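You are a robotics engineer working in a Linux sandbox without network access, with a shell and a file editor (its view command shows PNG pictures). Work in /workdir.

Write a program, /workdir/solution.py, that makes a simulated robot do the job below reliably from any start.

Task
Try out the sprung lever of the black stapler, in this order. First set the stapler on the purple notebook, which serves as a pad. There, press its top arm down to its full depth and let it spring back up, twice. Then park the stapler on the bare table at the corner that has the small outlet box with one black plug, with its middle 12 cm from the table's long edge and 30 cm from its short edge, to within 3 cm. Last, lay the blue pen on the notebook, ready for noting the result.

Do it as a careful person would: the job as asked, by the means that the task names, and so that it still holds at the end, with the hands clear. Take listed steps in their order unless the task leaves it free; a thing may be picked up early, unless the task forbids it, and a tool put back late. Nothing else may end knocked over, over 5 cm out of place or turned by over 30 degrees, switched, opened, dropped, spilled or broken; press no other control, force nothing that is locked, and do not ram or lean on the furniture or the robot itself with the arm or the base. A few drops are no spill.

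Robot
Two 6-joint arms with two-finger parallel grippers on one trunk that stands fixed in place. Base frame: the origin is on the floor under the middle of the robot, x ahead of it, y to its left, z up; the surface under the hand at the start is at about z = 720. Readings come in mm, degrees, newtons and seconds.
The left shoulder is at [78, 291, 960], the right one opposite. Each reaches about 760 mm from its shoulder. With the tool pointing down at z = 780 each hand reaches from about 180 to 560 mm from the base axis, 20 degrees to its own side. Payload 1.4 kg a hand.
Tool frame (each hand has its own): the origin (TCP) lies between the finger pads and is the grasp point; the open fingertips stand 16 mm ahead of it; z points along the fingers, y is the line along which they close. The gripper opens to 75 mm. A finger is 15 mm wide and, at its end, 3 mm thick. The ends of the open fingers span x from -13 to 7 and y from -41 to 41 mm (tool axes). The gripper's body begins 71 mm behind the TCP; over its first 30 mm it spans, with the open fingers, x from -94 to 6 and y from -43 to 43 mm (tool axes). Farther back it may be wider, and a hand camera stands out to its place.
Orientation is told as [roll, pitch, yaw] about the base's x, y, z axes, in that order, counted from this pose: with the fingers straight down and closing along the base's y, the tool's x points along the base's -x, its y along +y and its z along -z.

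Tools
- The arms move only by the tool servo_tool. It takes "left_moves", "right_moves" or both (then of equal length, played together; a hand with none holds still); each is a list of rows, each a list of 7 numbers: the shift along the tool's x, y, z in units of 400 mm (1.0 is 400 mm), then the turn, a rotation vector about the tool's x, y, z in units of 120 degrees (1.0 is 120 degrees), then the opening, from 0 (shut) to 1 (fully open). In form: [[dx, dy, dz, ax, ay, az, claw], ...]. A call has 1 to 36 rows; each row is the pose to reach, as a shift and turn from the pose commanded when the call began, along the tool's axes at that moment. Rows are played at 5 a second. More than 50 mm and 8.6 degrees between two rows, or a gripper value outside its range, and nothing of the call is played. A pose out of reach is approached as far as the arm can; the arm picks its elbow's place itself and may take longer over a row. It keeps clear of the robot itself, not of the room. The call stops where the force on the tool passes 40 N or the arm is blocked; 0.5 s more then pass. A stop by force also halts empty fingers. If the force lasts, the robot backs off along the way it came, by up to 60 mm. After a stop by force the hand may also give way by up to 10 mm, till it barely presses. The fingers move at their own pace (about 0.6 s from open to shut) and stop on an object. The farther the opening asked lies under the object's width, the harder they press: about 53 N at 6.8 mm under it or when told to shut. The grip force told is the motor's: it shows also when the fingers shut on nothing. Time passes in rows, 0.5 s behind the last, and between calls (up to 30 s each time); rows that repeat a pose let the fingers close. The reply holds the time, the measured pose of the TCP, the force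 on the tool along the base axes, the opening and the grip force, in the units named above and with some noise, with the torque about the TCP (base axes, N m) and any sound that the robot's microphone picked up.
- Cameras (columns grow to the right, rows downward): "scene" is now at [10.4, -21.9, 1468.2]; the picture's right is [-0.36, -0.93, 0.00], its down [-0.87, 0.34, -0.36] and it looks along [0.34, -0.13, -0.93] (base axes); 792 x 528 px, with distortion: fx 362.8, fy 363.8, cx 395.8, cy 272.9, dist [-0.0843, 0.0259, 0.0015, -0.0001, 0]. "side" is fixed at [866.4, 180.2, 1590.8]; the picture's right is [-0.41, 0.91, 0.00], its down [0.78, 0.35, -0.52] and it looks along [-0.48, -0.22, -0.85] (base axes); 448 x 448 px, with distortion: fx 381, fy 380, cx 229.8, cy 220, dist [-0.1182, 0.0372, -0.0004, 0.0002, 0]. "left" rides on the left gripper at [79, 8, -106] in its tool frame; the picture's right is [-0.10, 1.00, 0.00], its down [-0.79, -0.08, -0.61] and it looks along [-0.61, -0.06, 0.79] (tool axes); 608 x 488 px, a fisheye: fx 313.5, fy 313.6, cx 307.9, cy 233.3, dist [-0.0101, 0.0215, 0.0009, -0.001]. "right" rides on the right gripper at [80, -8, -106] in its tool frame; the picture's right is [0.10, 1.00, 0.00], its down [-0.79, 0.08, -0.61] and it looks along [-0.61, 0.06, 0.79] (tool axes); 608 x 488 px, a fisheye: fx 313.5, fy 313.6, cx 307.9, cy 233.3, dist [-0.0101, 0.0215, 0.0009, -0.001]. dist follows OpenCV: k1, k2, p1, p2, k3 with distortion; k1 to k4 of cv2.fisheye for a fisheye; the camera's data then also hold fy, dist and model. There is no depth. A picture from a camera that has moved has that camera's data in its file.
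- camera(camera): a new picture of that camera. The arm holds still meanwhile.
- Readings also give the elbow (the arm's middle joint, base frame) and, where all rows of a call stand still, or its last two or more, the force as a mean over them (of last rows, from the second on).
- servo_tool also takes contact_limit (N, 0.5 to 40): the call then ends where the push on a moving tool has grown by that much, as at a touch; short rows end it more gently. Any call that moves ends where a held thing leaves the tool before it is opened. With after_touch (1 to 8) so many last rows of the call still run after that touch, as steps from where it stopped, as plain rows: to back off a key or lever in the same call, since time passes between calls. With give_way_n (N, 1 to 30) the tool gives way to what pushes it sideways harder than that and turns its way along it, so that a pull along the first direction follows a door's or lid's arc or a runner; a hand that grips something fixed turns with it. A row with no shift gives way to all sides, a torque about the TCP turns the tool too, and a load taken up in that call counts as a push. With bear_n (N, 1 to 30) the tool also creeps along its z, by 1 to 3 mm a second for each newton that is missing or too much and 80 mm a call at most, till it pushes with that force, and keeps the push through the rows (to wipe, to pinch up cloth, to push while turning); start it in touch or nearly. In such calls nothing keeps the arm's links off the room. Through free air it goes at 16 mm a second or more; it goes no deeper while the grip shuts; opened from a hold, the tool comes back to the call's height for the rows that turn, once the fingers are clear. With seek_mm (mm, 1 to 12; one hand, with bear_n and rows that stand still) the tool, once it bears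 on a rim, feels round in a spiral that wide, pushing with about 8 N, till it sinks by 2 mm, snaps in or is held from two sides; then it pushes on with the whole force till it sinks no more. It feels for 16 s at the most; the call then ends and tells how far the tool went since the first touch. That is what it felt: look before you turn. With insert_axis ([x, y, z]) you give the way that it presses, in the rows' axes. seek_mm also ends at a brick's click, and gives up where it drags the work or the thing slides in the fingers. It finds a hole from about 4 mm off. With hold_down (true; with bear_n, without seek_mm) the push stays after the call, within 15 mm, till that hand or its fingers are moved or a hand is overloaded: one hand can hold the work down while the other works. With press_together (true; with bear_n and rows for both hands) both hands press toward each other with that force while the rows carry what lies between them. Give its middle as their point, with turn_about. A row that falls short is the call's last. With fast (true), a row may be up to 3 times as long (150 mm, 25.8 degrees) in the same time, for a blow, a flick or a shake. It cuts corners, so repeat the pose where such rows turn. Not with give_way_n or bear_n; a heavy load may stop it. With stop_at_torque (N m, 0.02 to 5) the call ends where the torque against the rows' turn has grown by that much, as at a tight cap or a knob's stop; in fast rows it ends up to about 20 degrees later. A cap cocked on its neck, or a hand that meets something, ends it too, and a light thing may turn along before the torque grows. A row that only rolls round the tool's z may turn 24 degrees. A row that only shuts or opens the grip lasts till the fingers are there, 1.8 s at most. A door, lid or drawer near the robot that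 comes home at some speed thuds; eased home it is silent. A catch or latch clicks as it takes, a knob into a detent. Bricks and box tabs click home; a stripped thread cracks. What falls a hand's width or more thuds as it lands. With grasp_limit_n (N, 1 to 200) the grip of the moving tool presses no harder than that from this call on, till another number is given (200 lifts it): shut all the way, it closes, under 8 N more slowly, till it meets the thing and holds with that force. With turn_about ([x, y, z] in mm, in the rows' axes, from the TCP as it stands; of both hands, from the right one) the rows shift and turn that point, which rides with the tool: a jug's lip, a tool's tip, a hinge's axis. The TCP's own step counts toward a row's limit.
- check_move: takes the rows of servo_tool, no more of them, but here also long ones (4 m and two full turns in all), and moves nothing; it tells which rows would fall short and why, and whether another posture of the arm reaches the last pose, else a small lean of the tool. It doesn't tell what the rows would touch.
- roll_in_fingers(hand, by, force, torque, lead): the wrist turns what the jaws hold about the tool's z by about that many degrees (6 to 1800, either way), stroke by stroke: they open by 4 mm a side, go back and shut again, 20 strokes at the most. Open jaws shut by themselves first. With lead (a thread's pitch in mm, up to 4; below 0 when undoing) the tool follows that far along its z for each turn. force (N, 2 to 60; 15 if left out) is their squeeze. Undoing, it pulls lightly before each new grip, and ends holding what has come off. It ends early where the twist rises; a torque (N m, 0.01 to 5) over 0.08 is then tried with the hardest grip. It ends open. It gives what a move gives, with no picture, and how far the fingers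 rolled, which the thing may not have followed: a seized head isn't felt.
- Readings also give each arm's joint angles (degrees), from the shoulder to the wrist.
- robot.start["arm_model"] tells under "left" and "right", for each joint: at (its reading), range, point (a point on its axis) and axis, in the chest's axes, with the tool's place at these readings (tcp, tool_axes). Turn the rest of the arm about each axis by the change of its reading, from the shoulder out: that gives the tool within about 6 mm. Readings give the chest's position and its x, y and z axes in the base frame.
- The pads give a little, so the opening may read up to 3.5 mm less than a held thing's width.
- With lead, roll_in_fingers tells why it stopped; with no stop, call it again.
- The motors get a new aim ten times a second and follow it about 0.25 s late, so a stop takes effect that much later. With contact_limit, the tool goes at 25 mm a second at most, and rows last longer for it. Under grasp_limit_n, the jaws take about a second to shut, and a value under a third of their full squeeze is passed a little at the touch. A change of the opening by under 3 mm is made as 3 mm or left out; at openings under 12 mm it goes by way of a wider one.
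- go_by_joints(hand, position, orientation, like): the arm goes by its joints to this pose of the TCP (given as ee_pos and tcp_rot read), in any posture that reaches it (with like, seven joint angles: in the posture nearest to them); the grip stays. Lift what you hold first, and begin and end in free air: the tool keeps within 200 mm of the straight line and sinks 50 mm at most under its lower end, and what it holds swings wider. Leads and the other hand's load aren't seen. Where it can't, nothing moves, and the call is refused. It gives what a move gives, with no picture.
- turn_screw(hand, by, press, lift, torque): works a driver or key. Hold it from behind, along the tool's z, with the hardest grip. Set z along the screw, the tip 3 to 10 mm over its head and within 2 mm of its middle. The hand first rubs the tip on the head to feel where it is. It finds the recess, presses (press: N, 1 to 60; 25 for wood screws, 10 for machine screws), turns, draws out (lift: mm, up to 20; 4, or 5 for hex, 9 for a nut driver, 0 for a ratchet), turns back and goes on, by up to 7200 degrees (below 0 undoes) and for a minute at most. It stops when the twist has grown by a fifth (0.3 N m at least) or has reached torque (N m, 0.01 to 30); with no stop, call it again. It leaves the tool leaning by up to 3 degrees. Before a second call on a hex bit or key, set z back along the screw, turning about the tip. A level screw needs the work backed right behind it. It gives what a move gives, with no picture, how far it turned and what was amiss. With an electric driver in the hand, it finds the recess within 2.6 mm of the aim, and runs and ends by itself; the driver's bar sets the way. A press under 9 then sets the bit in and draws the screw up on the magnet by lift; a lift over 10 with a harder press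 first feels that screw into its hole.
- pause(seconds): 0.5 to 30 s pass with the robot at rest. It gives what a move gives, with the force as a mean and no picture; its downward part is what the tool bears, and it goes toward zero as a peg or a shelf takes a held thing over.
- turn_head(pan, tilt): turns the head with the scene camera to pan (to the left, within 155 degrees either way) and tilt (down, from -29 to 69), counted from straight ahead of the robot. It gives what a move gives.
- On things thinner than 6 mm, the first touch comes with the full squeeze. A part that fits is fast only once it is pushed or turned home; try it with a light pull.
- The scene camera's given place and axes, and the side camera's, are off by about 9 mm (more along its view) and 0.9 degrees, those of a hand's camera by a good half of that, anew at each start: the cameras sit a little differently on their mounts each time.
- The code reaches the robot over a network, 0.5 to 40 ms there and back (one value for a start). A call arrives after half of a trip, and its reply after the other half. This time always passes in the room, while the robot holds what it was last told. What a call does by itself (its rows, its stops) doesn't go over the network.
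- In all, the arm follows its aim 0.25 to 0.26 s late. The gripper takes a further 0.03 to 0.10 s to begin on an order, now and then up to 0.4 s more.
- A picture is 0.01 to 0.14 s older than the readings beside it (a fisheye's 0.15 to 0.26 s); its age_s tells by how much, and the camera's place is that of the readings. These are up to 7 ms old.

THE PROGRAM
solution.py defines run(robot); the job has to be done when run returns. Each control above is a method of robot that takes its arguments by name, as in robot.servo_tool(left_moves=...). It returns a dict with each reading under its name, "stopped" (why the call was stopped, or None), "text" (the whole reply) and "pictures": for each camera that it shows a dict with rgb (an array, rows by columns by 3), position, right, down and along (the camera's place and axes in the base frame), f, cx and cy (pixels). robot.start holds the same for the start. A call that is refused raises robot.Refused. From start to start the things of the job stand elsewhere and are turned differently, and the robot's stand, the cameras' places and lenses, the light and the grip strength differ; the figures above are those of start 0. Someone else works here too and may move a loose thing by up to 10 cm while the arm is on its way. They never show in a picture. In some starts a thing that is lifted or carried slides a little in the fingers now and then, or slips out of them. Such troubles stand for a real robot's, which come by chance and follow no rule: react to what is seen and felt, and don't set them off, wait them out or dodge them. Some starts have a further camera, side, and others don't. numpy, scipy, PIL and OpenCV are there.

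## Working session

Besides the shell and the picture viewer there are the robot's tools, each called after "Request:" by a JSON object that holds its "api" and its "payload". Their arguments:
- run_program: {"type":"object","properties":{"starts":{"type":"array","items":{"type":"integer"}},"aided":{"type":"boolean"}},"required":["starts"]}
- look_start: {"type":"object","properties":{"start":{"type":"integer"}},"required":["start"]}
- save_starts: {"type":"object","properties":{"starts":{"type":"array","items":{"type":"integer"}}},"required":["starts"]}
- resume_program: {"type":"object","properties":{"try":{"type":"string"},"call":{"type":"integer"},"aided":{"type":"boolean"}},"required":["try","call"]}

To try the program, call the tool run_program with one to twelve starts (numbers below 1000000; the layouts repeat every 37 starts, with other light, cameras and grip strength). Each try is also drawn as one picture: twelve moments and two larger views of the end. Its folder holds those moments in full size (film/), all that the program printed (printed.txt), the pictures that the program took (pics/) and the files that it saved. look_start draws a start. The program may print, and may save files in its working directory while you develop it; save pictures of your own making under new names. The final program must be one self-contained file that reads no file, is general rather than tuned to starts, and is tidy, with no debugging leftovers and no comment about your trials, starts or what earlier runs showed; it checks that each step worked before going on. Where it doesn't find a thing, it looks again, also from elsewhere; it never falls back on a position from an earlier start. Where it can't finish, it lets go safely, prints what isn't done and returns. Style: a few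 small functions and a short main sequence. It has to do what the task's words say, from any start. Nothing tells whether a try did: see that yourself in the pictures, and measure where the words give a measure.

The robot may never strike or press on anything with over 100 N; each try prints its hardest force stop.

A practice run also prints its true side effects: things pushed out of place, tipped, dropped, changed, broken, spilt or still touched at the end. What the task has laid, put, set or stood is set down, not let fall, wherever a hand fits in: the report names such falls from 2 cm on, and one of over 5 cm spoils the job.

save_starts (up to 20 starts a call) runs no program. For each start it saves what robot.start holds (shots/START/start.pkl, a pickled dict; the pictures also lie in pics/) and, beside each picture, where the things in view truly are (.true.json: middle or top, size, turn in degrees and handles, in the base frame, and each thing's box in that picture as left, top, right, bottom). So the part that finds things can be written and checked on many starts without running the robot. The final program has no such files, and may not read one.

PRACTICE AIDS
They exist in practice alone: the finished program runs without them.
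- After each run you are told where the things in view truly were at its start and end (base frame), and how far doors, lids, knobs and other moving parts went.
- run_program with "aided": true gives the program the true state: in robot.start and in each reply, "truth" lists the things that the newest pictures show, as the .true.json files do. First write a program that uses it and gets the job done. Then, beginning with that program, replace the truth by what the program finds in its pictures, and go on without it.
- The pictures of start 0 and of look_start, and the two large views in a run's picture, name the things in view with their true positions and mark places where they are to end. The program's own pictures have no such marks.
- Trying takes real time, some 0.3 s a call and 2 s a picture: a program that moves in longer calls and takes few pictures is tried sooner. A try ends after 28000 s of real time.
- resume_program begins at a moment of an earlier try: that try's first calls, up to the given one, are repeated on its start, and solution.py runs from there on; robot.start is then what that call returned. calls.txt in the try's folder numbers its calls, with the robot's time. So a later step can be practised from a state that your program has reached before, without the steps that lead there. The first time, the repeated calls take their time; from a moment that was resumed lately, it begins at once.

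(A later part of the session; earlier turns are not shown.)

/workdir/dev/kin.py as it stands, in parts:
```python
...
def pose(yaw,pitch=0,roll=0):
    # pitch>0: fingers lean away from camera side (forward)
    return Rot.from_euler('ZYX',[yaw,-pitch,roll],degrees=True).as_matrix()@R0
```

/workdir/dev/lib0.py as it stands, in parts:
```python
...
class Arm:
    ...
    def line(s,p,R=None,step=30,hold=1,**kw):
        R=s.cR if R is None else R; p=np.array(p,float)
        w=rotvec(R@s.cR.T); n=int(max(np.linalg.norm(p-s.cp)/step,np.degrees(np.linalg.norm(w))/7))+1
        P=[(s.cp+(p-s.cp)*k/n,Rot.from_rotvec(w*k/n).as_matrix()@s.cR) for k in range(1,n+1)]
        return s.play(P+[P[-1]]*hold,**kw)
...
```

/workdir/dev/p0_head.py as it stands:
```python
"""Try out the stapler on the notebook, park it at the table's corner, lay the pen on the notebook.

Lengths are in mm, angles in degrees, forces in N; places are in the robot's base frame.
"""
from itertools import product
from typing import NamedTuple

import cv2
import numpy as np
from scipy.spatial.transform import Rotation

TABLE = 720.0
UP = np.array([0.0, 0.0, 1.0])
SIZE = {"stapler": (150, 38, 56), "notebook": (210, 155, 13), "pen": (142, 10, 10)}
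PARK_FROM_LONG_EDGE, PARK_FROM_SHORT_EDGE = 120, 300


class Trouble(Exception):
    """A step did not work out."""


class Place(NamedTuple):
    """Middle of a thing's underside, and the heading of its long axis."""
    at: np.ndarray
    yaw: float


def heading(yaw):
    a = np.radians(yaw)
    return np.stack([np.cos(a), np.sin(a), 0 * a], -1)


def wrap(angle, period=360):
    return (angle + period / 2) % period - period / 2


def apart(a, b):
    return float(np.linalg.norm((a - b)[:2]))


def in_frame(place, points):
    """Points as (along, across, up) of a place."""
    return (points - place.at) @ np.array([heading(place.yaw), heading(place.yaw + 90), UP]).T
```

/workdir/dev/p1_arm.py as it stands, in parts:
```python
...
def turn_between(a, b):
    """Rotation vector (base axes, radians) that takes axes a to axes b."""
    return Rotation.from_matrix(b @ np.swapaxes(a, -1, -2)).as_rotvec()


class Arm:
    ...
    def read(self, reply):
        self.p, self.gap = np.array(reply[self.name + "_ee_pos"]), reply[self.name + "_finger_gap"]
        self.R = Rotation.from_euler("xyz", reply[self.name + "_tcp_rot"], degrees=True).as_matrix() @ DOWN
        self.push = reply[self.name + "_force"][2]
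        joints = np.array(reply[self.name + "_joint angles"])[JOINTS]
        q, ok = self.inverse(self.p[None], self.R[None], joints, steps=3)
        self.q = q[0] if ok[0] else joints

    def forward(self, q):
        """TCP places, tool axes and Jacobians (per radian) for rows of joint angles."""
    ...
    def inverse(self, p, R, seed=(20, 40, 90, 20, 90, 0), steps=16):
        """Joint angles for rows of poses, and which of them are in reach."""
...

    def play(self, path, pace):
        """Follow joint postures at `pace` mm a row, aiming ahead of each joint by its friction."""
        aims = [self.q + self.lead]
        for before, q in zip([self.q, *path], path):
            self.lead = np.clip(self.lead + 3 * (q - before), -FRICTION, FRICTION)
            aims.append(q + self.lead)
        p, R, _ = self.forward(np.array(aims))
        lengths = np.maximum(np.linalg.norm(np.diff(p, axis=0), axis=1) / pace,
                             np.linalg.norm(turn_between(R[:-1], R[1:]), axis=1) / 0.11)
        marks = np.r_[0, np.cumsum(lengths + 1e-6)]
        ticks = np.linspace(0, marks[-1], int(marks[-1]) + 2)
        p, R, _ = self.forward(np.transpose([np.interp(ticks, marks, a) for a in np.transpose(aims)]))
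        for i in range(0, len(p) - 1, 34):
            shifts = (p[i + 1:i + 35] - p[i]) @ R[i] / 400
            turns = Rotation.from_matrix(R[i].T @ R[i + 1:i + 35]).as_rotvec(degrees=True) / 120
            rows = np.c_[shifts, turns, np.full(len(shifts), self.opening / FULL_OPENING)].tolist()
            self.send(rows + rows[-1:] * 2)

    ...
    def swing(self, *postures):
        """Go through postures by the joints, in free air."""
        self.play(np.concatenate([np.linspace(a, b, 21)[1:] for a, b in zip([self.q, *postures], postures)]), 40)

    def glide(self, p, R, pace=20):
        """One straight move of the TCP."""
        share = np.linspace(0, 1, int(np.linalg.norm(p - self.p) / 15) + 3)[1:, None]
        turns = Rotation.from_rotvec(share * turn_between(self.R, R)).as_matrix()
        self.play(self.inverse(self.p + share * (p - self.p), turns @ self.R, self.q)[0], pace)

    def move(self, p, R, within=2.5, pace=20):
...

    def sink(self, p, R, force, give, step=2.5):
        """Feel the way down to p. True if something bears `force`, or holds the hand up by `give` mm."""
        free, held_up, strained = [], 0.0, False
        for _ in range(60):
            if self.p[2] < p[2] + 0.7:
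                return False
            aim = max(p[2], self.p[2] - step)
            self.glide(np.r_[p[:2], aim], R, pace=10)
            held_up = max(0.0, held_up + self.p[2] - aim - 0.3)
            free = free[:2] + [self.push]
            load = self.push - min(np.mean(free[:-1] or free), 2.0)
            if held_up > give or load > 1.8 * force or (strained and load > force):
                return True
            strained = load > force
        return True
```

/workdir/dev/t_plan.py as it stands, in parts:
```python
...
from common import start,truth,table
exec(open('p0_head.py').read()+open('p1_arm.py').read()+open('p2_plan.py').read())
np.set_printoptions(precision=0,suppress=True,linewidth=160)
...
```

Request:
{"api": "run_program", "payload": {"starts": [0], "aided": true}}

```text
start 0: the program ran to its end; ended at 292 s after 213 calls; force stops 0; side effects: none; picture: runs/009_start0/film.png
truly, at the start (base frame, mm): stapler middle [637.0, -5.0, 736.0], turned -135.0 degrees; notebook middle [322.0, -165.0, 726.0], turned 124.0 degrees; stapler arm middle [636.0, -6.0, 761.0], turned to -0.0 degrees (shut 0.0, open 9.0); table front edge top [202.0, -357.0, 720.0], turned -135.0 degrees; pen middle [708.0, 161.0, 725.0], turned 175.0 degrees; test probe middle [526.0, -257.0, 726.0], turned -135.0 degrees; printed wheel middle [615.0, -194.0, 760.0], turned to 0.0 degrees (shut 0.0, open 360.0); long link middle [408.0, -436.0, 728.0], turned -127.0 degrees; red meter lead middle [477.0, -428.0, 726.0]; USB cable middle [625.0, -312.0, 735.0]; motor test rig middle [666.0, -143.0, 751.0], turned -135.0 degrees; insulated screwdriver middle [255.0, -514.0, 726.0], turned 135.0 degrees; USB plug middle [707.0, -209.0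, 752.0], turned -141.0 degrees; speed knob middle [701.0, -90.0, 752.0], turned to 0.0 degrees (shut 0.0, open 270.0); meter dial middle [668.0, -379.0, 755.0], turned to 0.0 degrees (shut 0.0, open 270.0); short link middle [281.0, -551.0, 728.0], turned -155.0 degrees
truly, at the end (base frame, mm): stapler middle [592.0, 29.0, 736.0], turned -142.0 degrees; notebook middle [322.0, -166.0, 726.0], turned 124.0 degrees; stapler arm middle [591.0, 29.0, 761.0], turned to -0.0 degrees (shut 0.0, open 9.0); table front edge top [202.0, -357.0, 720.0], turned -135.0 degrees; pen middle [325.0, -164.0, 738.0], turned 71.0 degrees; short link middle [281.0, -551.0, 728.0], turned -155.0 degrees; insulated screwdriver middle [255.0, -514.0, 726.0], turned 135.0 degrees; long link middle [408.0, -436.0, 728.0], turned -127.0 degrees; circuit board middle [163.0, -643.0, 726.0], turned -130.0 degrees; enter key middle [444.0, -678.0, 739.0], slid to -0.0 (shut 0.0, open 2.0); red meter lead middle [477.0, -428.0, 726.0]; cross screwdriver middle [212.0, -750.0, 735.0], turned -131.0 degrees; space bar middle [535.0, -562.0, 739.0], slid to -0.0 (shut 0.0, open 2.0); laptop middle [529.0, -601.0, 729.0], turned -142.0 degrees; solder dispenser middle [290.0, -806.0, 729.0], turned 145.0 degrees; laptop lid middle [621.0, -721.0, 847.0], turned to 112.1 degrees (shut 0.0, open 130.0)
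truly, parts that move: stapler arm turns from 0 (shut) to 9 (open) degrees: -0 at the start, -0 to 9 on the way, -0 at the end; printed wheel turns from 0 (shut) to 360 (open) degrees: 0 at the start, 0 to 0 on the way, 0 at the end; speed knob turns from 0 (shut) to 270 (open) degrees: 0 at the start, 0 to 0 on the way, 0 at the end; meter dial turns from 0 (shut) to 270 (open) degrees: 0 at the start, 0 to 0 on the way, 0 at the end; enter key slides from 0 (shut) to 2 (open) mm: -0 at the start, -0 to -0 on the way, -0 at the end; space bar slides from 0 (shut) to 2 (open) mm: -0 at the start, -0 to -0 on the way, -0 at the end; laptop lid turns from 0 (shut) to 130 (open) degrees: 112.1 at the start, 112.1 to 112.1 on the way, 112.1 at the end; direction switch turns from -25 (shut) to 25 (open) degrees: -0 at the start, -0 to -0 on the way, -0 at the end
TROUBLE the stapler is no longer where it was
```

```bash
cd /workdir; cat runs/009_start0/log.txt | sed 's/\/transfer.*run//; s/pick_up/pu/; s/\/transfer//; s/\/<lambda>//; s/\/attempt//; s/\/run//' | grep -v withdraw | cut -c1-130 | awk 'NR<=62 || (NR>=128)'
```

```text
PIC 0 survey ([637.0, -5.0, 736.0], -135.0, 0) ([322.0, -165.0, 726.0], 124.0, 0) ([708.0, 161.0, 725.0], 175.0, 0) -0.0
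  r send/swing/reach_out 20 [580.5 -56.  886.8] Fz 0.5 gap 75.0
  r send/move 6 [578.3 -66.4 827. ] Fz 2.2 gap 75.0
PIC 1 hand stapler ([637.0, -5.0, 736.0], -135.0, 0) ([322.0, -165.0, 726.0], 124.0, 0) ([708.0, 161.0, 725.0], 175.0, 0) -0.0
  r send/move 6 [622.3 -15.9 804.8] Fz -0.3 gap 75.0
  r send/move 3 [625.7 -18.1 810. ] Fz 1.3 gap 75.0
PIC 2 hand stapler ([585.0, 31.0, 736.0], -160.0, 0) ([322.0, -165.0, 726.0], 124.0, 0) ([708.0, 161.0, 725.0], 175.0, 0) -0.0
PIC 3 survey ([585.0, 31.0, 736.0], -160.0, 0) ([322.0, -165.0, 726.0], 124.0, 0) ([708.0, 161.0, 725.0], 175.0, 0) -0.0
  r send/swing/reach_out 22 [517.6   8.8 888.6] Fz 0.0 gap 75.0
  r send/move 6 [519.9   3.8 826.5] Fz 1.6 gap 75.0
PIC 4 hand stapler ([585.0, 31.0, 736.0], -160.0, 0) ([322.0, -165.0, 726.0], 124.0, 0) ([708.0, 161.0, 725.0], 175.0, 0) -0.0
  r send/move 6 [579.8  30.3 803.7] Fz -0.1 gap 75.0
  r send/move 3 [581.3  29.7 809.1] Fz -0.4 gap 75.0
PIC 5 hand stapler ([585.0, 31.0, 736.0], -160.0, 0) ([322.0, -165.0, 726.0], 124.0, 0) ([708.0, 161.0, 725.0], 175.0, 0) -0.0
  r send/move 3 [580.5  29.9 807.3] Fz 1.4 gap 60.0
  r send/sink 3 [579.2  27.5 797.8] Fz 0.7 gap 60.0
  r send/sink 3 [580.2  31.3 792.3] Fz 2.1 gap 60.0
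  r send/sink 3 [580.8  28.1 783.2] Fz 0.4 gap 60.0
  r send/sink 3 [581.   30.  776.7] Fz 1.0 gap 60.0
  r send/sink 3 [579.5  28.2 769.7] Fz 1.1 gap 60.0
  r send/sink 3 [582.5  30.7 766.7] Fz 2.9 gap 60.0
  r send/sink 4 [576.4  27.7 753.4] Fz 0.4 gap 60.0
PIC 6 hand stapler ([585.0, 31.0, 736.0], -160.0, 0) ([322.0, -165.0, 726.0], 124.0, 0) ([708.0, 161.0, 725.0], 175.0, 0) -0.0
  r send/fingers/pu 5 [576.1  28.1 754.1] Fz 0.2 gap 34.5
  r send/move 7 [569.1  23.6 772. ] Fz -5.0 gap 34.5
  r send/move 4 [575.8  27.9 783.6] Fz -3.9 gap 34.5
  r send/carry 5 [536.3  -6.1 783.2] Fz -4.7 gap 34.5
  r send/carry 5 [492.1 -36.2 785.7] Fz -4.0 gap 34.5
  r send/carry 5 [449.5 -68.1 782.3] Fz -3.8 gap 34.5
  r send/carry 5 [ 405.6 -102.4  783.3] Fz -4.5 gap 34.5
  r send/carry 5 [ 364.8 -136.4  784.7] Fz -4.3 gap 34.5
  r send/move 5 [ 318.3 -167.1  784.8] Fz -3.6 gap 34.3
PIC 7 hand stapler ([327.0, -163.0, 767.0], -129.0, 1) ([322.0, -165.0, 726.0], 124.0, 0) ([708.0, 161.0, 725.0], 175.0, 0) -0.0
PIC 8 carrying ([327.0, -163.0, 767.0], -129.0, 1) ([322.0, -165.0, 726.0], 124.0, 0) ([708.0, 161.0, 725.0], 175.0, 0) -0.0
  r send/move 4 [ 315.6 -169.1  776.9] Fz -0.3 gap 34.3
  r send/move 4 [ 323.2 -167.9  784.7] Fz -4.5 gap 34.3
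  r send/move 4 [ 316.9 -169.3  780.3] Fz 0.3 gap 34.3
  r send/sink 3 [ 317.5 -169.2  775.9] Fz 2.0 gap 34.3
  r send/sink 3 [ 317.9 -167.9  773.6] Fz -0.2 gap 34.3
  r send/sink 3 [ 318.5 -169.1  770.7] Fz -0.7 gap 34.3
  r send/sink 3 [ 319.3 -167.6  769.9] Fz -0.9 gap 34.3
  r send/sink 3 [ 319.6 -168.6  767.8] Fz -0.3 gap 34.3
  r send/sink 3 [ 319.8 -168.6  766.7] Fz 1.6 gap 34.3
  r send/sink 3 [ 319.7 -167.8  766.9] Fz 3.0 gap 34.3
  r send/sink 3 [ 320.2 -167.9  766.4] Fz 3.2 gap 34.3
  r send/sink 3 [ 320.3 -168.8  766.1] Fz 3.5 gap 34.3
  r send/sink 3 [ 319.6 -167.3  765.8] Fz 3.8 gap 34.3
  r send/fingers/put_down 5 [ 319.6 -167.5  765.6] Fz 3.1 gap 60.4
PIC 9 survey ([330.0, -164.0, 749.0], -129.0, 0) ([322.0, -165.0, 726.0], 124.0, 0) ([708.0, 161.0, 725.0], 175.0, 0) -0.0
  r send/swing/reach_out 18 [ 295.6 -204.7  902.3] Fz 1.0 gap 75.0
  r send/move 6 [ 295.5 -209.3  833.8] Fz 1.3 gap 75.0
PIC 10 hand stapler ([330.0, -164.0, 749.0], -129.0, 0) ([322.0, -165.0, 726.0], 124.0, 0) ([708.0, 161.0, 725.0], 175.0, 0) -0.0
  r send/move 6 [ 334.9 -153.2  822.8] Fz -0.7 gap 75.0
  r send/move 3 [ 336.6 -156.6  819.5] Fz 1.1 gap 75.0
PIC 11 hand stapler ([330.0, -164.0, 749.0], -129.0, 0) ([322.0, -165.0, 726.0], 124.0, 0) ([708.0, 161.0, 725.0], 175.0, 0) -0.0
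  r send/move 4 [ 354.8 -133.   817.8] Fz 0.2 gap 0.0
  r send/sink 3 [ 354.5 -135.3  813.9] Fz 1.3 gap 0.0
  r send/sink 3 [ 353.5 -134.5  812. ] Fz 1.3 gap 0.0
  r send/sink 3 [ 353.7 -133.9  810. ] Fz 1.8 gap 0.0
  r send/sink 3 [ 354.8 -135.2  808.7] Fz 3.0 gap 0.0
  r send/sink 3 [ 354.4 -133.2  806.7] Fz 3.7 gap 0.0
  r send/sink 3 [ 354.9 -133.   804.2] Fz 3.0 gap 0.0
  r send/carry 5 [ 366.  -140.3  783.1] Fz 0.1 gap 34.7
  r send/carry 5 [ 411.1 -101.2  784.5] Fz -0.4 gap 34.7
  r send/carry 5 [454.  -68.6 785.6] Fz 0.7 gap 34.7
  r send/carry 5 [498.2 -36.8 787. ] Fz -0.4 gap 34.7
  r send/carry 5 [538.   -1.8 783.7] Fz -0.4 gap 34.7
  r send/move 5 [583.1  29.3 785.9] Fz -2.3 gap 34.7
PIC 21 hand stapler ([592.0, 27.0, 764.0], -142.0, 1) ([323.0, -166.0, 726.0], 124.0, 0) ([708.0, 161.0, 725.0], 175.0, 0) -0.0
PIC 22 carrying ([592.0, 27.0, 764.0], -142.0, 1) ([323.0, -166.0, 726.0], 124.0, 0) ([708.0, 161.0, 725.0], 175.0, 0) -0.0
  r send/move 5 [583.7  31.6 770.2] Fz 0.2 gap 34.7
  r send/sink 3 [583.  32. 765.] Fz -3.6 gap 34.7
  r send/sink 3 [581.3  31.2 761.1] Fz -2.4 gap 34.7
  r send/sink 3 [585.3  32.6 764.2] Fz -0.7 gap 34.7
  r send/sink 3 [583.2  32.6 763.1] Fz -1.4 gap 34.7
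  r send/sink 3 [583.3  31.9 759.3] Fz -3.0 gap 34.7
  r send/sink 3 [583.4  31.4 758.9] Fz -3.3 gap 34.7
  r send/sink 4 [582.1  32.1 760.1] Fz -0.9 gap 34.7
  r send/sink 3 [584.   30.8 757.3] Fz -0.5 gap 34.7
  r send/sink 3 [582.6  32.7 757.4] Fz 0.0 gap 34.7
  r send/fingers/put_down 5 [586.7  35.2 759.3] Fz 0.8 gap 59.7
PIC 23 survey ([592.0, 29.0, 736.0], -142.0, 0) ([323.0, -166.0, 726.0], 124.0, 0) ([708.0, 161.0, 725.0], 175.0, 0) -0.0
  l send/swing/reach_out 19 [623.2 167.  870.4] Fz 0.0 gap 75.0
  l send/move 6 [626.  170.1 806.7] Fz 1.5 gap 75.0
PIC 24 hand pen ([592.0, 29.0, 736.0], -142.0, 0) ([323.0, -166.0, 726.0], 124.0, 0) ([708.0, 161.0, 725.0], 175.0, 0) -0.0
  l send/move 6 [690.1 161.5 761.7] Fz 1.7 gap 75.0
PIC 25 hand pen ([592.0, 29.0, 736.0], -142.0, 0) ([323.0, -166.0, 726.0], 124.0, 0) ([708.0, 161.0, 725.0], 175.0, 0) -0.0
  l send/move 3 [691.2 162.9 760. ] Fz 0.8 gap 40.0
  l send/sink 3 [691.4 160.7 760.2] Fz 1.4 gap 40.0
  l send/sink 3 [688.8 164.1 754.8] Fz -0.9 gap 40.0
  l send/sink 4 [692.2 161.  754.8] Fz 1.0 gap 40.0
  l send/sink 3 [690.2 163.5 752.6] Fz 0.4 gap 40.0
  l send/sink 3 [685.8 162.7 744.6] Fz 0.9 gap 40.0
  l send/sink 3 [692.2 163.  746.7] Fz 1.0 gap 40.0
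  l send/sink 3 [689.9 162.3 743.8] Fz 0.5 gap 40.0
  l send/sink 3 [691.1 163.2 741.2] Fz 0.4 gap 40.0
  l send/sink 3 [689.6 161.4 737. ] Fz 1.9 gap 40.0
  l send/sink 3 [689.9 162.7 735.5] Fz 2.0 gap 40.0
  l send/sink 3 [691.7 162.4 735.8] Fz 0.3 gap 40.0
  l send/sink 3 [691.9 162.6 735. ] Fz -0.5 gap 40.0
  l send/sink 3 [690.8 161.6 734.8] Fz 1.1 gap 40.0
PIC 26 hand pen ([592.0, 29.0, 736.0], -142.0, 0) ([323.0, -166.0, 726.0], 124.0, 0) ([708.0, 161.0, 725.0], 175.0, 0) -0.0
  l send/fingers/pu 5 [691.2 160.7 734.7] Fz 1.1 gap 8.7
  l send/move 12 [688.4 161.8 803.4] Fz -1.9 gap 8.7
  l send/move 3 [690.4 160.3 817.5] Fz -1.4 gap 8.7
  l send/carry 5 [647.5 129.3 814. ] Fz -0.9 gap 8.7
  l send/carry 5 [605.9  97.8 813.6] Fz -1.3 gap 8.7
  l send/carry 5 [566.6  63.7 814.4] Fz -0.6 gap 8.7
  l send/carry 5 [525.1  28.3 814.8] Fz -2.0 gap 8.7
  l send/carry 5 [486.   -4.5 815. ] Fz -2.1 gap 8.7
  l send/carry 5 [445.3 -37.8 813.6] Fz -1.3 gap 8.7
  l send/carry 5 [409.  -75.5 818.5] Fz 0.6 gap 8.7
  l send/carry 5 [ 365.3 -111.6  813. ] Fz 0.6 gap 8.7
  l send/move 5 [ 330.  -149.3  814.8] Fz -0.3 gap 8.7
PIC 27 hand pen ([592.0, 29.0, 736.0], -142.0, 0) ([323.0, -166.0, 726.0], 124.0, 0) ([327.0, -164.0, 799.0], 71.0, 2) -0.0
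PIC 28 carrying ([592.0, 29.0, 736.0], -142.0, 0) ([323.0, -166.0, 726.0], 124.0, 0) ([327.0, -164.0, 799.0], 71.0, 2) -0.0
  l send/move 8 [ 329.5 -150.8  763.2] Fz 2.0 gap 8.7
  l send/move 3 [ 328.4 -148.5  759.9] Fz 1.4 gap 8.7
  l send/sink 3 [ 329.8 -149.6  758.7] Fz 1.6 gap 8.7
  l send/sink 3 [ 327.2 -148.2  756.3] Fz 0.5 gap 8.7
  l send/sink 3 [ 329.8 -149.   755.4] Fz 1.8 gap 8.7
  l send/sink 3 [ 328.6 -150.4  754.3] Fz 1.0 gap 8.7
  l send/sink 3 [ 330.1 -149.3  754.2] Fz 3.0 gap 8.7
  l send/sink 3 [ 327.7 -150.6  754.2] Fz 3.1 gap 8.7
  l send/sink 3 [ 330.5 -149.7  753.8] Fz 3.3 gap 8.7
  l send/fingers/put_down 5 [ 332.4 -149.   753.5] Fz 1.9 gap 27.7
PIC 29 survey ([592.0, 29.0, 736.0], -142.0, 0) ([322.0, -166.0, 726.0], 124.0, 0) ([325.0, -164.0, 738.0], 71.0, 0) -0.0
```

View /workdir/runs/009_start0/film.png

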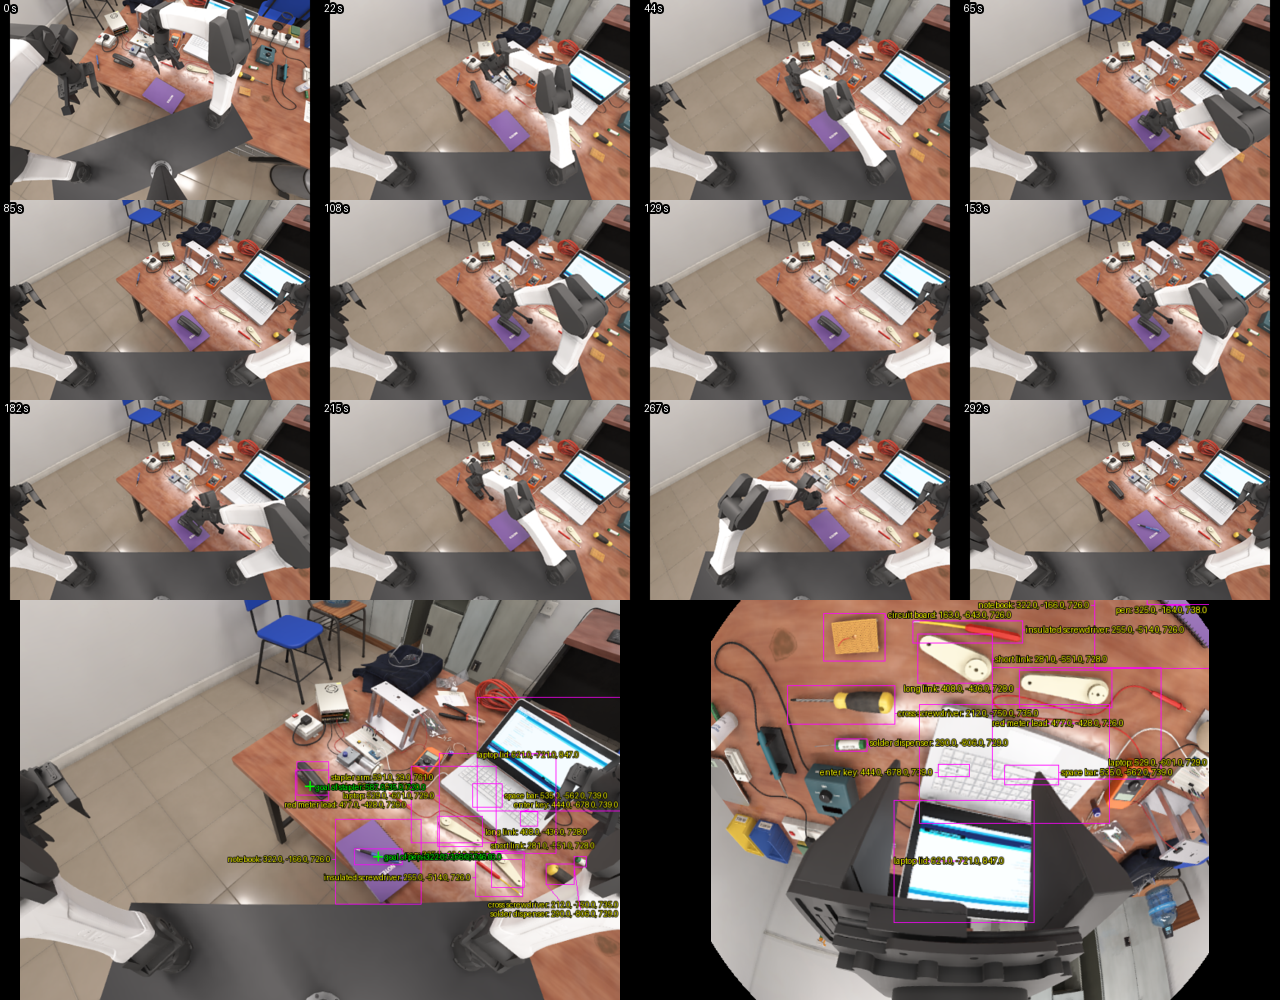

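```bash
cd /workdir; grep -A34 'PIC 11 ' runs/009_start0/log.txt | sed 's/\/press_once.*>//; s/\/transfer.*run//' | cut -c1-170 | tail -28 | awk '{ $1=""; $2=""; print }' | tr -s ' ' | paste - - ; cd dev; python3 - <<'E'
import re
s=open('p1_arm.py').read()
s=s.replace('''    def play(self, path, pace):
        """Follow joint postures at `pace` mm a row, aiming ahead of each joint by its friction."""
        aims = [self.q + self.lead]
        for before, q in zip([self.q, *path], path):
''','''    def play(self, path, pace):
        """Follow joint postures from the first on, `pace` mm a row, ahead of each joint by its friction."""
        aims = [path[0] + self.lead]
        for before, q in zip(path, path[1:]):
''')
s=s.replace("np.linspace(a, b, 21)[1:] for","np.linspace(a, b, 21) for")
s=s.replace('''    def glide(self, p, R, pace=20):
        """One straight move of the TCP."""
        share = np.linspace(0, 1, int(np.linalg.norm(p - self.p) / 15) + 3)[1:, None]
        turns = Rotation.from_rotvec(share * turn_between(self.R, R)).as_matrix()
        self.play(self.inverse(self.p + share * (p - self.p), turns @ self.R, self.q)[0], pace)
''','''    def line(self, p, R, step):
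        """Joint postures, about `step` mm apart, on the straight way from here to a pose."""
        share = np.linspace(0, 1, int(np.linalg.norm(p - self.p) / step) + 2)[:, None]
        turns = Rotation.from_rotvec(share * turn_between(self.R, R)).as_matrix()
        return self.inverse(self.p + share * (p - self.p), turns @ self.R, self.q)[0]

    def glide(self, p, R, pace=20):
        self.play(self.line(p, R, 12), pace)
''')
a=s.index("    def sink(")
s=s[:a]+'''    def sink(self, p, R, force, give, step=2.5):
        """Feel the way down to p. True if something bears `force`, or holds the hand up by `give` mm."""
        path = self.line(np.r_[p[:2], p[2] - give - step], R, step)
        pushes, strained = [], False
        for k, height in enumerate(self.forward(path)[0][1:, 2]):
            self.play(path[k:k + 2], pace=10)
            pushes.append(self.push)
            load = self.push - min(np.mean(pushes[:3]), 2.0)
            if self.p[2] - height > give or load > 1.8 * force or (strained and load > force):
                return True
            if self.p[2] < p[2] + step / 2:
                return False
            strained = load > force
        return True


'''
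open('p1_arm.py','w').write(s)
E
cat p0_head.py p1_arm.py p2_plan.py aided_eyes.py p4_task.py > ../solution.py
```

```text
 3 [ 354.9 -133. 804.2] Fz 3.0 gap 0.0	 3 [ 355.7 -133.9 802.7] Fz 4.6 gap 0.0
 3 [ 356.1 -133.3 799.9] Fz 4.7 gap 0.0	 3 [ 356.1 -133.1 799.2] Fz 4.7 gap 0.0
 3 [ 356. -133.1 798.2] Fz 5.7 gap 0.0	 3 [ 356.3 -133.2 795.2] Fz 6.2 gap 0.0
 3 [ 356.3 -132.9 794.7] Fz 8.0 gap 0.0	 3 [ 356.3 -133.1 794.4] Fz 9.7 gap 0.0
 3 [ 356.2 -133.2 794.3] Fz 11.1 gap 0.0	 3 [ 356. -133.7 793.9] Fz 11.3 gap 0.0
 3 [ 355.9 -133.3 793.7] Fz 13.7 gap 0.0	 3 [ 355.8 -133.5 793.4] Fz 15.5 gap 0.0
 3 [ 355.8 -133.5 793.1] Fz 18.9 gap 0.0	 3 [ 355.8 -133.6 792.9] Fz 19.8 gap 0.0
 hand stapler ([330.0, -165.0, 749.0], -129.0, 0) ([323.0, -166.0, 726.0], 124.0, 0) ([708.0, 161.0, 725.0], 175.0, 0) 9.0	 8 [ 349. -138.7 806.3] Fz 1.1 gap 0.0
 5 [ 331.1 -145.7 811.4] Fz -2.7 gap 0.0	 6 [ 355.3 -135.3 825.3] Fz -1.2 gap 0.0
 6 [ 354.3 -135.9 884.7] Fz -1.7 gap 0.0	 5 [ 313.7 -186.4 900.6] Fz -0.5 gap 0.0
 18 [ 288. -531.1 996.2] Fz 0.9 gap 74.8	 survey ([329.0, -165.0, 749.0], -129.0, 0) ([322.0, -166.0, 726.0], 124.0, 0) ([708.0, 161.0, 725.0], 175.0, 0) -0.0
 18 [ 293.4 -204.4 904.5] Fz 0.4 gap 74.8	 6 [ 295.2 -210.3 835.7] Fz 2.5 gap 74.8
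 hand stapler ([329.0, -165.0, 749.0], -129.0, 0) ([322.0, -166.0, 726.0], 124.0, 0) ([708.0, 161.0, 725.0], 175.0, 0) -0.0	 6 [ 333.3 -155.9 820.6] Fz 0.1 gap 74.8
 hand stapler ([329.0, -165.0, 749.0], -129.0, 0) ([322.0, -166.0, 726.0], 124.0, 0) ([708.0, 161.0, 725.0], 175.0, 0) -0.0	 4 [ 353.7 -135.5 818.8] Fz 0.2 gap 0.0
```

Request:
{"api": "run_program", "payload": {"starts": [4,6,9,11,23,10], "aided": true}}

```text
start 4: the program ran to its end; ended at 265 s after 197 calls; force stops 0; side effects: none; picture: runs/010_start4/film.png
truly, at the start (base frame, mm): stapler middle [576.0, -131.0, 736.0], turned -135.0 degrees; notebook middle [286.0, -187.0, 726.0], turned -44.0 degrees; stapler arm middle [575.0, -132.0, 761.0], turned to -0.0 degrees (shut 0.0, open 9.0); table front edge top [166.0, -392.0, 720.0], turned -135.0 degrees; pen middle [677.0, 204.0, 725.0], turned -43.0 degrees; test probe middle [491.0, -293.0, 726.0], turned -135.0 degrees; printed wheel middle [580.0, -229.0, 760.0], turned to 0.0 degrees (shut 0.0, open 360.0); USB cable middle [590.0, -347.0, 735.0]; long link middle [373.0, -472.0, 728.0], turned -127.0 degrees; red meter lead middle [442.0, -463.0, 726.0]; motor test rig middle [631.0, -178.0, 751.0], turned -135.0 degrees; USB plug middle [672.0, -244.0, 752.0], turned -141.0 degrees; speed knob middle [665.0, -125.0, 752.0], turned to 0.0 degrees (shut 0.0, open 270.0); meter dial middle [633.0, -414.0, 755.0], turned to 0.0 degrees (shut 0.0, open 270.0); black meter lead middle [693.0, -212.0, 732.0]; wire connector middle [743.0, -361.0, 881.0], turned -147.0 degrees
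truly, at the end (base frame, mm): stapler middle [553.0, -3.0, 736.0], turned -132.0 degrees; notebook middle [287.0, -187.0, 726.0], turned -44.0 degrees; stapler arm middle [552.0, -4.0, 761.0], turned to -0.0 degrees (shut 0.0, open 9.0); table front edge top [166.0, -392.0, 720.0], turned -135.0 degrees; pen middle [277.0, -177.0, 737.0], turned -113.0 degrees; insulated screwdriver middle [220.0, -549.0, 726.0], turned 135.0 degrees; short link middle [246.0, -587.0, 728.0], turned -155.0 degrees; long link middle [373.0, -472.0, 728.0], turned -127.0 degrees; red meter lead middle [442.0, -463.0, 726.0]; enter key middle [409.0, -713.0, 739.0], slid to -0.0 (shut 0.0, open 2.0); space bar middle [500.0, -598.0, 739.0], slid to -0.0 (shut 0.0, open 2.0); circuit board middle [127.0, -679.0, 726.0], turned -130.0 degrees; laptop middle [493.0, -636.0, 729.0], turned -142.0 degrees; cross screwdriver middle [177.0, -785.0, 735.0], turned -131.0 degrees; laptop lid middle [585.0, -756.0, 847.0], turned to 112.1 degrees (shut 0.0, open 130.0); test probe middle [491.0, -293.0, 726.0], turned -135.0 degrees
truly, parts that move: stapler arm turns from 0 (shut) to 9 (open) degrees: -0 at the start, -0 to 9 on the way, -0 at the end; printed wheel turns from 0 (shut) to 360 (open) degrees: 0 at the start, 0 to 0 on the way, 0 at the end; speed knob turns from 0 (shut) to 270 (open) degrees: 0 at the start, 0 to 0 on the way, 0 at the end; meter dial turns from 0 (shut) to 270 (open) degrees: 0 at the start, 0 to 0 on the way, 0 at the end; enter key slides from 0 (shut) to 2 (open) mm: -0 at the start, -0 to -0 on the way, -0 at the end; space bar slides from 0 (shut) to 2 (open) mm: -0 at the start, -0 to -0 on the way, -0 at the end; laptop lid turns from 0 (shut) to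 130 (open) degrees: 112.1 at the start, 112.1 to 112.1 on the way, 112.1 at the end; test button slides from 0 (shut) to 2 (open) mm: -0 at the start, -0 to -0 on the way, -0 at the end

start 6: the program ran to its end; ended at 290 s after 207 calls; force stops 0; side effects: none; picture: runs/010_start6/film.png
truly, at the start (base frame, mm): stapler middle [354.0, 296.0, 736.0], turned -90.0 degrees; notebook middle [311.0, -14.0, 726.0], turned 117.0 degrees; stapler arm middle [354.0, 295.0, 761.0], turned to -0.0 degrees (shut 0.0, open 9.0); table front edge top [345.0, -210.0, 720.0], turned -90.0 degrees; pen middle [314.0, 521.0, 725.0], turned 17.0 degrees; test probe middle [504.0, 90.0, 726.0], turned -90.0 degrees; speed knob middle [509.0, 332.0, 752.0], turned to 0.0 degrees (shut 0.0, open 270.0); long link middle [547.0, -120.0, 728.0], turned -82.0 degrees; power supply cord middle [499.0, 503.0, 735.0]; printed wheel middle [522.0, 198.0, 760.0], turned to 0.0 degrees (shut 0.0, open 360.0); power supply plug middle [525.0, 548.0, 757.0], turned -90.0 degrees; motor test rig middle [522.0, 270.0, 751.0], turned -90.0 degrees; red meter lead middle [590.0, -65.0, 726.0]; motor return lead middle [548.0, 434.0, 726.0]; insulated screwdriver middle [494.0, -283.0, 726.0], turned 180.0 degrees; motor lead middle [577.0, 421.0, 726.0]
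truly, at the end (base frame, mm): stapler middle [339.0, 343.0, 736.0], turned -71.0 degrees; notebook middle [312.0, -13.0, 726.0], turned 117.0 degrees; stapler arm middle [339.0, 342.0, 761.0], turned to -0.0 degrees (shut 0.0, open 9.0); table front edge top [345.0, -210.0, 720.0], turned -90.0 degrees; pen middle [309.0, -17.0, 738.0], turned 13.0 degrees; power supply plug middle [525.0, 548.0, 757.0], turned -90.0 degrees; power supply cord middle [499.0, 503.0, 735.0]; left outlet box switch middle [526.0, 612.0, 750.0], turned to 10.0 degrees (shut -10.0, open 10.0); circuit board middle [520.0, -440.0, 726.0], turned -85.0 degrees; speed knob middle [509.0, 332.0, 752.0], turned to 0.0 degrees (shut 0.0, open 270.0); motor return lead middle [548.0, 434.0, 726.0]; direction switch middle [539.0, 325.0, 756.0], turned to -0.0 degrees (shut -25.0, open 25.0); motor lead middle [577.0, 421.0, 726.0]; motor test rig middle [522.0, 270.0, 751.0], turned -90.0 degrees; cross screwdriver middle [630.0, -480.0, 735.0], turned -86.0 degrees; insulated screwdriver middle [494.0, -283.0, 726.0], turned 180.0 degrees
truly, parts that move: stapler arm turns from 0 (shut) to 9 (open) degrees: -0 at the start, -0 to 9 on the way, -0 at the end; speed knob turns from 0 (shut) to 270 (open) degrees: 0 at the start, 0 to 0 on the way, 0 at the end; printed wheel turns from 0 (shut) to 360 (open) degrees: 0 at the start, 0 to 0 on the way, 0 at the end; left outlet box switch turns from -10 (shut) to 10 (open) degrees: 10 at the start, 10 to 10 on the way, 10 at the end; test button slides from 0 (shut) to 2 (open) mm: -0 at the start, -0 to -0 on the way, -0 at the end; direction switch turns from -25 (shut) to 25 (open) degrees: -0 at the start, -0 to -0 on the way, -0 at the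 end; meter dial turns from 0 (shut) to 270 (open) degrees: 0 at the start, 0 to 0 on the way, 0 at the end

start 9: the program ran to its end; ended at 325 s after 233 calls; force stops 0; side effects: none; picture: runs/010_start9/film.png
truly, at the start (base frame, mm): stapler middle [483.0, 97.0, 736.0], turned -135.0 degrees; notebook middle [352.0, -116.0, 726.0], turned -24.0 degrees; stapler arm middle [482.0, 96.0, 761.0], turned to -0.0 degrees (shut 0.0, open 9.0); table front edge top [166.0, -322.0, 720.0], turned -135.0 degrees; pen middle [510.0, 187.0, 725.0], turned 47.0 degrees; test probe middle [491.0, -222.0, 726.0], turned -135.0 degrees; printed wheel middle [580.0, -158.0, 760.0], turned to 0.0 degrees (shut 0.0, open 360.0); long link middle [373.0, -401.0, 728.0], turned -127.0 degrees; speed knob middle [665.0, -54.0, 752.0], turned to 0.0 degrees (shut 0.0, open 270.0); motor test rig middle [631.0, -107.0, 751.0], turned -135.0 degrees
truly, at the end (base frame, mm): stapler middle [558.0, 64.0, 736.0], turned -135.0 degrees; notebook middle [353.0, -116.0, 726.0], turned -24.0 degrees; stapler arm middle [558.0, 63.0, 761.0], turned to -0.0 degrees (shut 0.0, open 9.0); table front edge top [166.0, -322.0, 720.0], turned -135.0 degrees; pen middle [355.0, -115.0, 738.0], turned 14.0 degrees; short link middle [246.0, -516.0, 728.0], turned -155.0 degrees; insulated screwdriver middle [220.0, -478.0, 726.0], turned 135.0 degrees; enter key middle [409.0, -642.0, 739.0], slid to -0.0 (shut 0.0, open 2.0); long link middle [373.0, -401.0, 728.0], turned -127.0 degrees; circuit board middle [127.0, -608.0, 726.0], turned -130.0 degrees; space bar middle [500.0, -527.0, 739.0], slid to -0.0 (shut 0.0, open 2.0); red meter lead middle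 [442.0, -392.0, 726.0]; cross screwdriver middle [177.0, -714.0, 735.0], turned -131.0 degrees; laptop middle [493.0, -565.0, 729.0], turned -142.0 degrees; solder dispenser middle [255.0, -770.0, 729.0], turned 145.0 degrees; laptop lid middle [585.0, -685.0, 847.0], turned to 112.1 degrees (shut 0.0, open 130.0)
truly, parts that move: stapler arm turns from 0 (shut) to 9 (open) degrees: -0 at the start, -0 to 9 on the way, -0 at the end; printed wheel turns from 0 (shut) to 360 (open) degrees: 0 at the start, 0 to 0 on the way, 0 at the end; speed knob turns from 0 (shut) to 270 (open) degrees: 0 at the start, 0 to 0 on the way, 0 at the end; enter key slides from 0 (shut) to 2 (open) mm: -0 at the start, -0 to -0 on the way, -0 at the end; space bar slides from 0 (shut) to 2 (open) mm: -0 at the start, -0 to -0 on the way, -0 at the end; laptop lid turns from 0 (shut) to 130 (open) degrees: 112.1 at the start, 112.1 to 112.1 on the way, 112.1 at the end; direction switch turns from -25 (shut) to 25 (open) degrees: -0 at the start, -0 to -0 on the way, -0 at the end; test button slides from 0 (shut) to 2 (open) mm: -0 at the start, -0 to -0 on the way, -0 at the end
TROUBLE the fingers did not close on the pen

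start 11: the program ran to its end; ended at 326 s after 232 calls; force stops 0; side effects: notebook was pushed out of place; pen was dropped, not set down; pen was let fall 16 cm into its place; picture: runs/010_start11/film.png
truly, at the start (base frame, mm): stapler middle [508.0, -55.0, 736.0], turned -135.0 degrees; notebook middle [317.0, -250.0, 726.0], turned 83.0 degrees; stapler arm middle [507.0, -56.0, 761.0], turned to -0.0 degrees (shut 0.0, open 9.0); table front edge top [166.0, -392.0, 720.0], turned -135.0 degrees; pen middle [745.0, 151.0, 725.0], turned 177.0 degrees; test probe middle [491.0, -293.0, 726.0], turned -135.0 degrees; printed wheel middle [580.0, -229.0, 760.0], turned to 0.0 degrees (shut 0.0, open 360.0); motor test rig middle [631.0, -178.0, 751.0], turned -135.0 degrees; USB cable middle [590.0, -347.0, 735.0]; speed knob middle [665.0, -125.0, 752.0], turned to 0.0 degrees (shut 0.0, open 270.0); long link middle [373.0, -472.0, 728.0], turned -127.0 degrees; red meter lead middle [442.0, -463.0, 726.0]; USB plug middle [672.0, -244.0, 752.0], turned -141.0 degrees; black meter lead middle [693.0, -212.0, 732.0]; meter dial middle [633.0, -414.0, 755.0], turned to 0.0 degrees (shut 0.0, open 270.0); insulated screwdriver middle [220.0, -549.0, 726.0], turned 135.0 degrees
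truly, at the end (base frame, mm): stapler middle [315.0, -303.0, 749.0], turned -168.0 degrees; notebook middle [298.0, -302.0, 726.0], turned 89.0 degrees; stapler arm middle [314.0, -304.0, 774.0], turned to -0.0 degrees (shut 0.0, open 9.0); table front edge top [166.0, -392.0, 720.0], turned -135.0 degrees; pen middle [297.0, -222.0, 736.0], turned -113.0 degrees; insulated screwdriver middle [220.0, -549.0, 726.0], turned 135.0 degrees; short link middle [246.0, -587.0, 728.0], turned -155.0 degrees; long link middle [373.0, -472.0, 728.0], turned -127.0 degrees; red meter lead middle [442.0, -463.0, 726.0]; space bar middle [500.0, -598.0, 739.0], slid to -0.0 (shut 0.0, open 2.0); enter key middle [409.0, -713.0, 739.0], slid to -0.0 (shut 0.0, open 2.0); circuit board middle [127.0, -679.0, 726.0], turned -130.0 degrees; laptop middle [493.0, -636.0, 729.0], turned -142.0 degrees; cross screwdriver middle [177.0, -785.0, 735.0], turned -131.0 degrees; laptop lid middle [585.0, -756.0, 847.0], turned to 112.1 degrees (shut 0.0, open 130.0); test probe middle [491.0, -293.0, 726.0], turned -135.0 degrees
truly, parts that move: stapler arm turns from 0 (shut) to 9 (open) degrees: -0 at the start, -0 to 9 on the way, -0 at the end; printed wheel turns from 0 (shut) to 360 (open) degrees: 0 at the start, 0 to 0 on the way, 0 at the end; speed knob turns from 0 (shut) to 270 (open) degrees: 0 at the start, 0 to 0 on the way, 0 at the end; meter dial turns from 0 (shut) to 270 (open) degrees: 0 at the start, 0 to 0 on the way, 0 at the end; space bar slides from 0 (shut) to 2 (open) mm: -0 at the start, -0 to -0 on the way, -0 at the end; enter key slides from 0 (shut) to 2 (open) mm: -0 at the start, -0 to -0 on the way, -0 at the end; laptop lid turns from 0 (shut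) to 130 (open) degrees: 112.1 at the start, 112.1 to 112.1 on the way, 112.1 at the end; direction switch turns from -25 (shut) to 25 (open) degrees: -0 at the start, -0 to -0 on the way, -0 at the end
TROUBLE the stapler is no longer where it was
TROUBLE the right hand did not get where it was sent
TROUBLE the right hand did not get where it was sent
TROUBLE the right hand did not get where it was sent
TROUBLE the left arm was stopped: stopped in row 4 (left hand): the arm was blocked; the commanded pose is now the measured one

start 23: the program ran to its end; ended at 320 s after 223 calls; force stops 0; side effects: pen on the floor; pen was dropped, not set down; pen was let fall 68 cm into its place; picture: runs/010_start23/film.png
truly, at the start (base frame, mm): stapler middle [556.0, -29.0, 736.0], turned -135.0 degrees; notebook middle [293.0, -195.0, 726.0], turned 33.0 degrees; stapler arm middle [556.0, -30.0, 761.0], turned to -0.0 degrees (shut 0.0, open 9.0); table front edge top [131.0, -357.0, 720.0], turned -135.0 degrees; pen middle [703.0, 201.0, 725.0], turned -100.0 degrees; test probe middle [456.0, -257.0, 726.0], turned -135.0 degrees; printed wheel middle [545.0, -194.0, 760.0], turned to 0.0 degrees (shut 0.0, open 360.0); motor test rig middle [595.0, -143.0, 751.0], turned -135.0 degrees; USB cable middle [554.0, -312.0, 735.0]; long link middle [337.0, -436.0, 728.0], turned -127.0 degrees; speed knob middle [630.0, -90.0, 752.0], turned to 0.0 degrees (shut 0.0, open 270.0); red meter lead middle [406.0, -428.0, 726.0]; USB plug middle [637.0, -209.0, 752.0], turned -141.0 degrees; black meter lead middle [658.0, -176.0, 732.0]; meter dial middle [597.0, -379.0, 755.0], turned to 0.0 degrees (shut 0.0, open 270.0)
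truly, at the end (base frame, mm): stapler middle [527.0, 29.0, 736.0], turned -133.0 degrees; notebook middle [293.0, -195.0, 726.0], turned 33.0 degrees; stapler arm middle [526.0, 28.0, 761.0], turned to -0.0 degrees (shut 0.0, open 9.0); table front edge top [131.0, -357.0, 720.0], turned -135.0 degrees; pen middle [816.0, 290.0, 6.0], turned -75.0 degrees; short link middle [211.0, -551.0, 728.0], turned -155.0 degrees; insulated screwdriver middle [185.0, -514.0, 726.0], turned 135.0 degrees; long link middle [337.0, -436.0, 728.0], turned -127.0 degrees; red meter lead middle [406.0, -428.0, 726.0]; space bar middle [465.0, -562.0, 739.0], slid to -0.0 (shut 0.0, open 2.0); enter key middle [373.0, -678.0, 739.0], slid to -0.0 (shut 0.0, open 2.0); laptop middle [458.0, -601.0, 729.0], turned -142.0 degrees; circuit board middle [92.0, -643.0, 726.0], turned -130.0 degrees; laptop lid middle [550.0, -720.0, 847.0], turned to 112.1 degrees (shut 0.0, open 130.0); cross screwdriver middle [142.0, -750.0, 735.0], turned -131.0 degrees; test probe middle [456.0, -257.0, 726.0], turned -135.0 degrees
truly, parts that move: stapler arm turns from 0 (shut) to 9 (open) degrees: -0 at the start, -0 to 9 on the way, -0 at the end; printed wheel turns from 0 (shut) to 360 (open) degrees: 0 at the start, 0 to 0 on the way, 0 at the end; speed knob turns from 0 (shut) to 270 (open) degrees: 0 at the start, 0 to 0 on the way, 0 at the end; meter dial turns from 0 (shut) to 270 (open) degrees: 0 at the start, 0 to 0 on the way, 0 at the end; space bar slides from 0 (shut) to 2 (open) mm: -0 at the start, -0 to -0 on the way, -0 at the end; enter key slides from 0 (shut) to 2 (open) mm: -0 at the start, -0 to -0 on the way, -0 at the end; laptop lid turns from 0 (shut) to 130 (open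) degrees: 112.1 at the start, 112.1 to 112.1 on the way, 112.1 at the end; test button slides from 0 (shut) to 2 (open) mm: -0 at the start, -0 to -0 on the way, -0 at the end
TROUBLE the fingers did not close on the pen
TROUBLE the fingers did not close on the pen
TROUBLE the fingers did not close on the pen

start 10: the program ran to its end; ended at 318 s after 232 calls; force stops 0; side effects: pen was dropped, not set down; pen was let fall 15 cm into its place; picture: runs/010_start10/film.png
truly, at the start (base frame, mm): stapler middle [427.0, 96.0, 736.0], turned -135.0 degrees; notebook middle [289.0, -177.0, 726.0], turned -65.0 degrees; stapler arm middle [426.0, 95.0, 761.0], turned to -0.0 degrees (shut 0.0, open 9.0); table front edge top [131.0, -357.0, 720.0], turned -135.0 degrees; pen middle [595.0, 217.0, 725.0], turned 175.0 degrees; printed wheel middle [545.0, -194.0, 760.0], turned to 0.0 degrees (shut 0.0, open 360.0); test probe middle [456.0, -257.0, 726.0], turned -135.0 degrees; motor test rig middle [595.0, -143.0, 751.0], turned -135.0 degrees; speed knob middle [630.0, -90.0, 752.0], turned to 0.0 degrees (shut 0.0, open 270.0); USB plug middle [637.0, -209.0, 752.0], turned -141.0 degrees; USB cable middle [554.0, -312.0, 735.0]; black meter lead middle [658.0, -176.0, 732.0]; long link middle [337.0, -436.0, 728.0], turned -127.0 degrees; red meter lead middle [406.0, -428.0, 726.0]; link wire middle [692.0, -182.0, 731.0], turned -141.0 degrees; link wire middle [692.0, -189.0, 731.0], turned -141.0 degrees
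truly, at the end (base frame, mm): stapler middle [514.0, 39.0, 736.0], turned -131.0 degrees; notebook middle [290.0, -177.0, 726.0], turned -66.0 degrees; stapler arm middle [513.0, 38.0, 761.0], turned to -0.0 degrees (shut 0.0, open 9.0); table front edge top [131.0, -357.0, 720.0], turned -135.0 degrees; pen middle [226.0, -175.0, 738.0], turned 164.0 degrees; short link middle [211.0, -551.0, 728.0], turned -155.0 degrees; insulated screwdriver middle [185.0, -514.0, 726.0], turned 135.0 degrees; long link middle [337.0, -436.0, 728.0], turned -127.0 degrees; enter key middle [373.0, -678.0, 739.0], slid to -0.0 (shut 0.0, open 2.0); space bar middle [465.0, -562.0, 739.0], slid to -0.0 (shut 0.0, open 2.0); red meter lead middle [406.0, -428.0, 726.0]; laptop middle [458.0, -601.0, 729.0], turned -142.0 degrees; circuit board middle [92.0, -643.0, 726.0], turned -130.0 degrees; laptop lid middle [550.0, -720.0, 847.0], turned to 112.1 degrees (shut 0.0, open 130.0); cross screwdriver middle [142.0, -750.0, 735.0], turned -131.0 degrees; solder dispenser middle [219.0, -806.0, 729.0], turned 145.0 degrees
truly, parts that move: stapler arm turns from 0 (shut) to 9 (open) degrees: -0 at the start, -0 to 9 on the way, -0 at the end; printed wheel turns from 0 (shut) to 360 (open) degrees: 0 at the start, 0 to 0 on the way, 0 at the end; speed knob turns from 0 (shut) to 270 (open) degrees: 0 at the start, 0 to 0 on the way, 0 at the end; enter key slides from 0 (shut) to 2 (open) mm: -0 at the start, -0 to -0 on the way, -0 at the end; space bar slides from 0 (shut) to 2 (open) mm: -0 at the start, -0 to -0 on the way, -0 at the end; laptop lid turns from 0 (shut) to 130 (open) degrees: 112.1 at the start, 112.1 to 112.1 on the way, 112.1 at the end; laptop power key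 slides from 0 (shut) to 2 (open) mm: -0 at the start, -0 to -0 on the way, -0 at the end; test button slides from 0 (shut) to 2 (open) mm: -0 at the start, -0 to -0 on the way, -0 at the end
TROUBLE the pen is no longer where it was
TROUBLE the left hand did not get where it was sent
TROUBLE the fingers did not close on the pen
```

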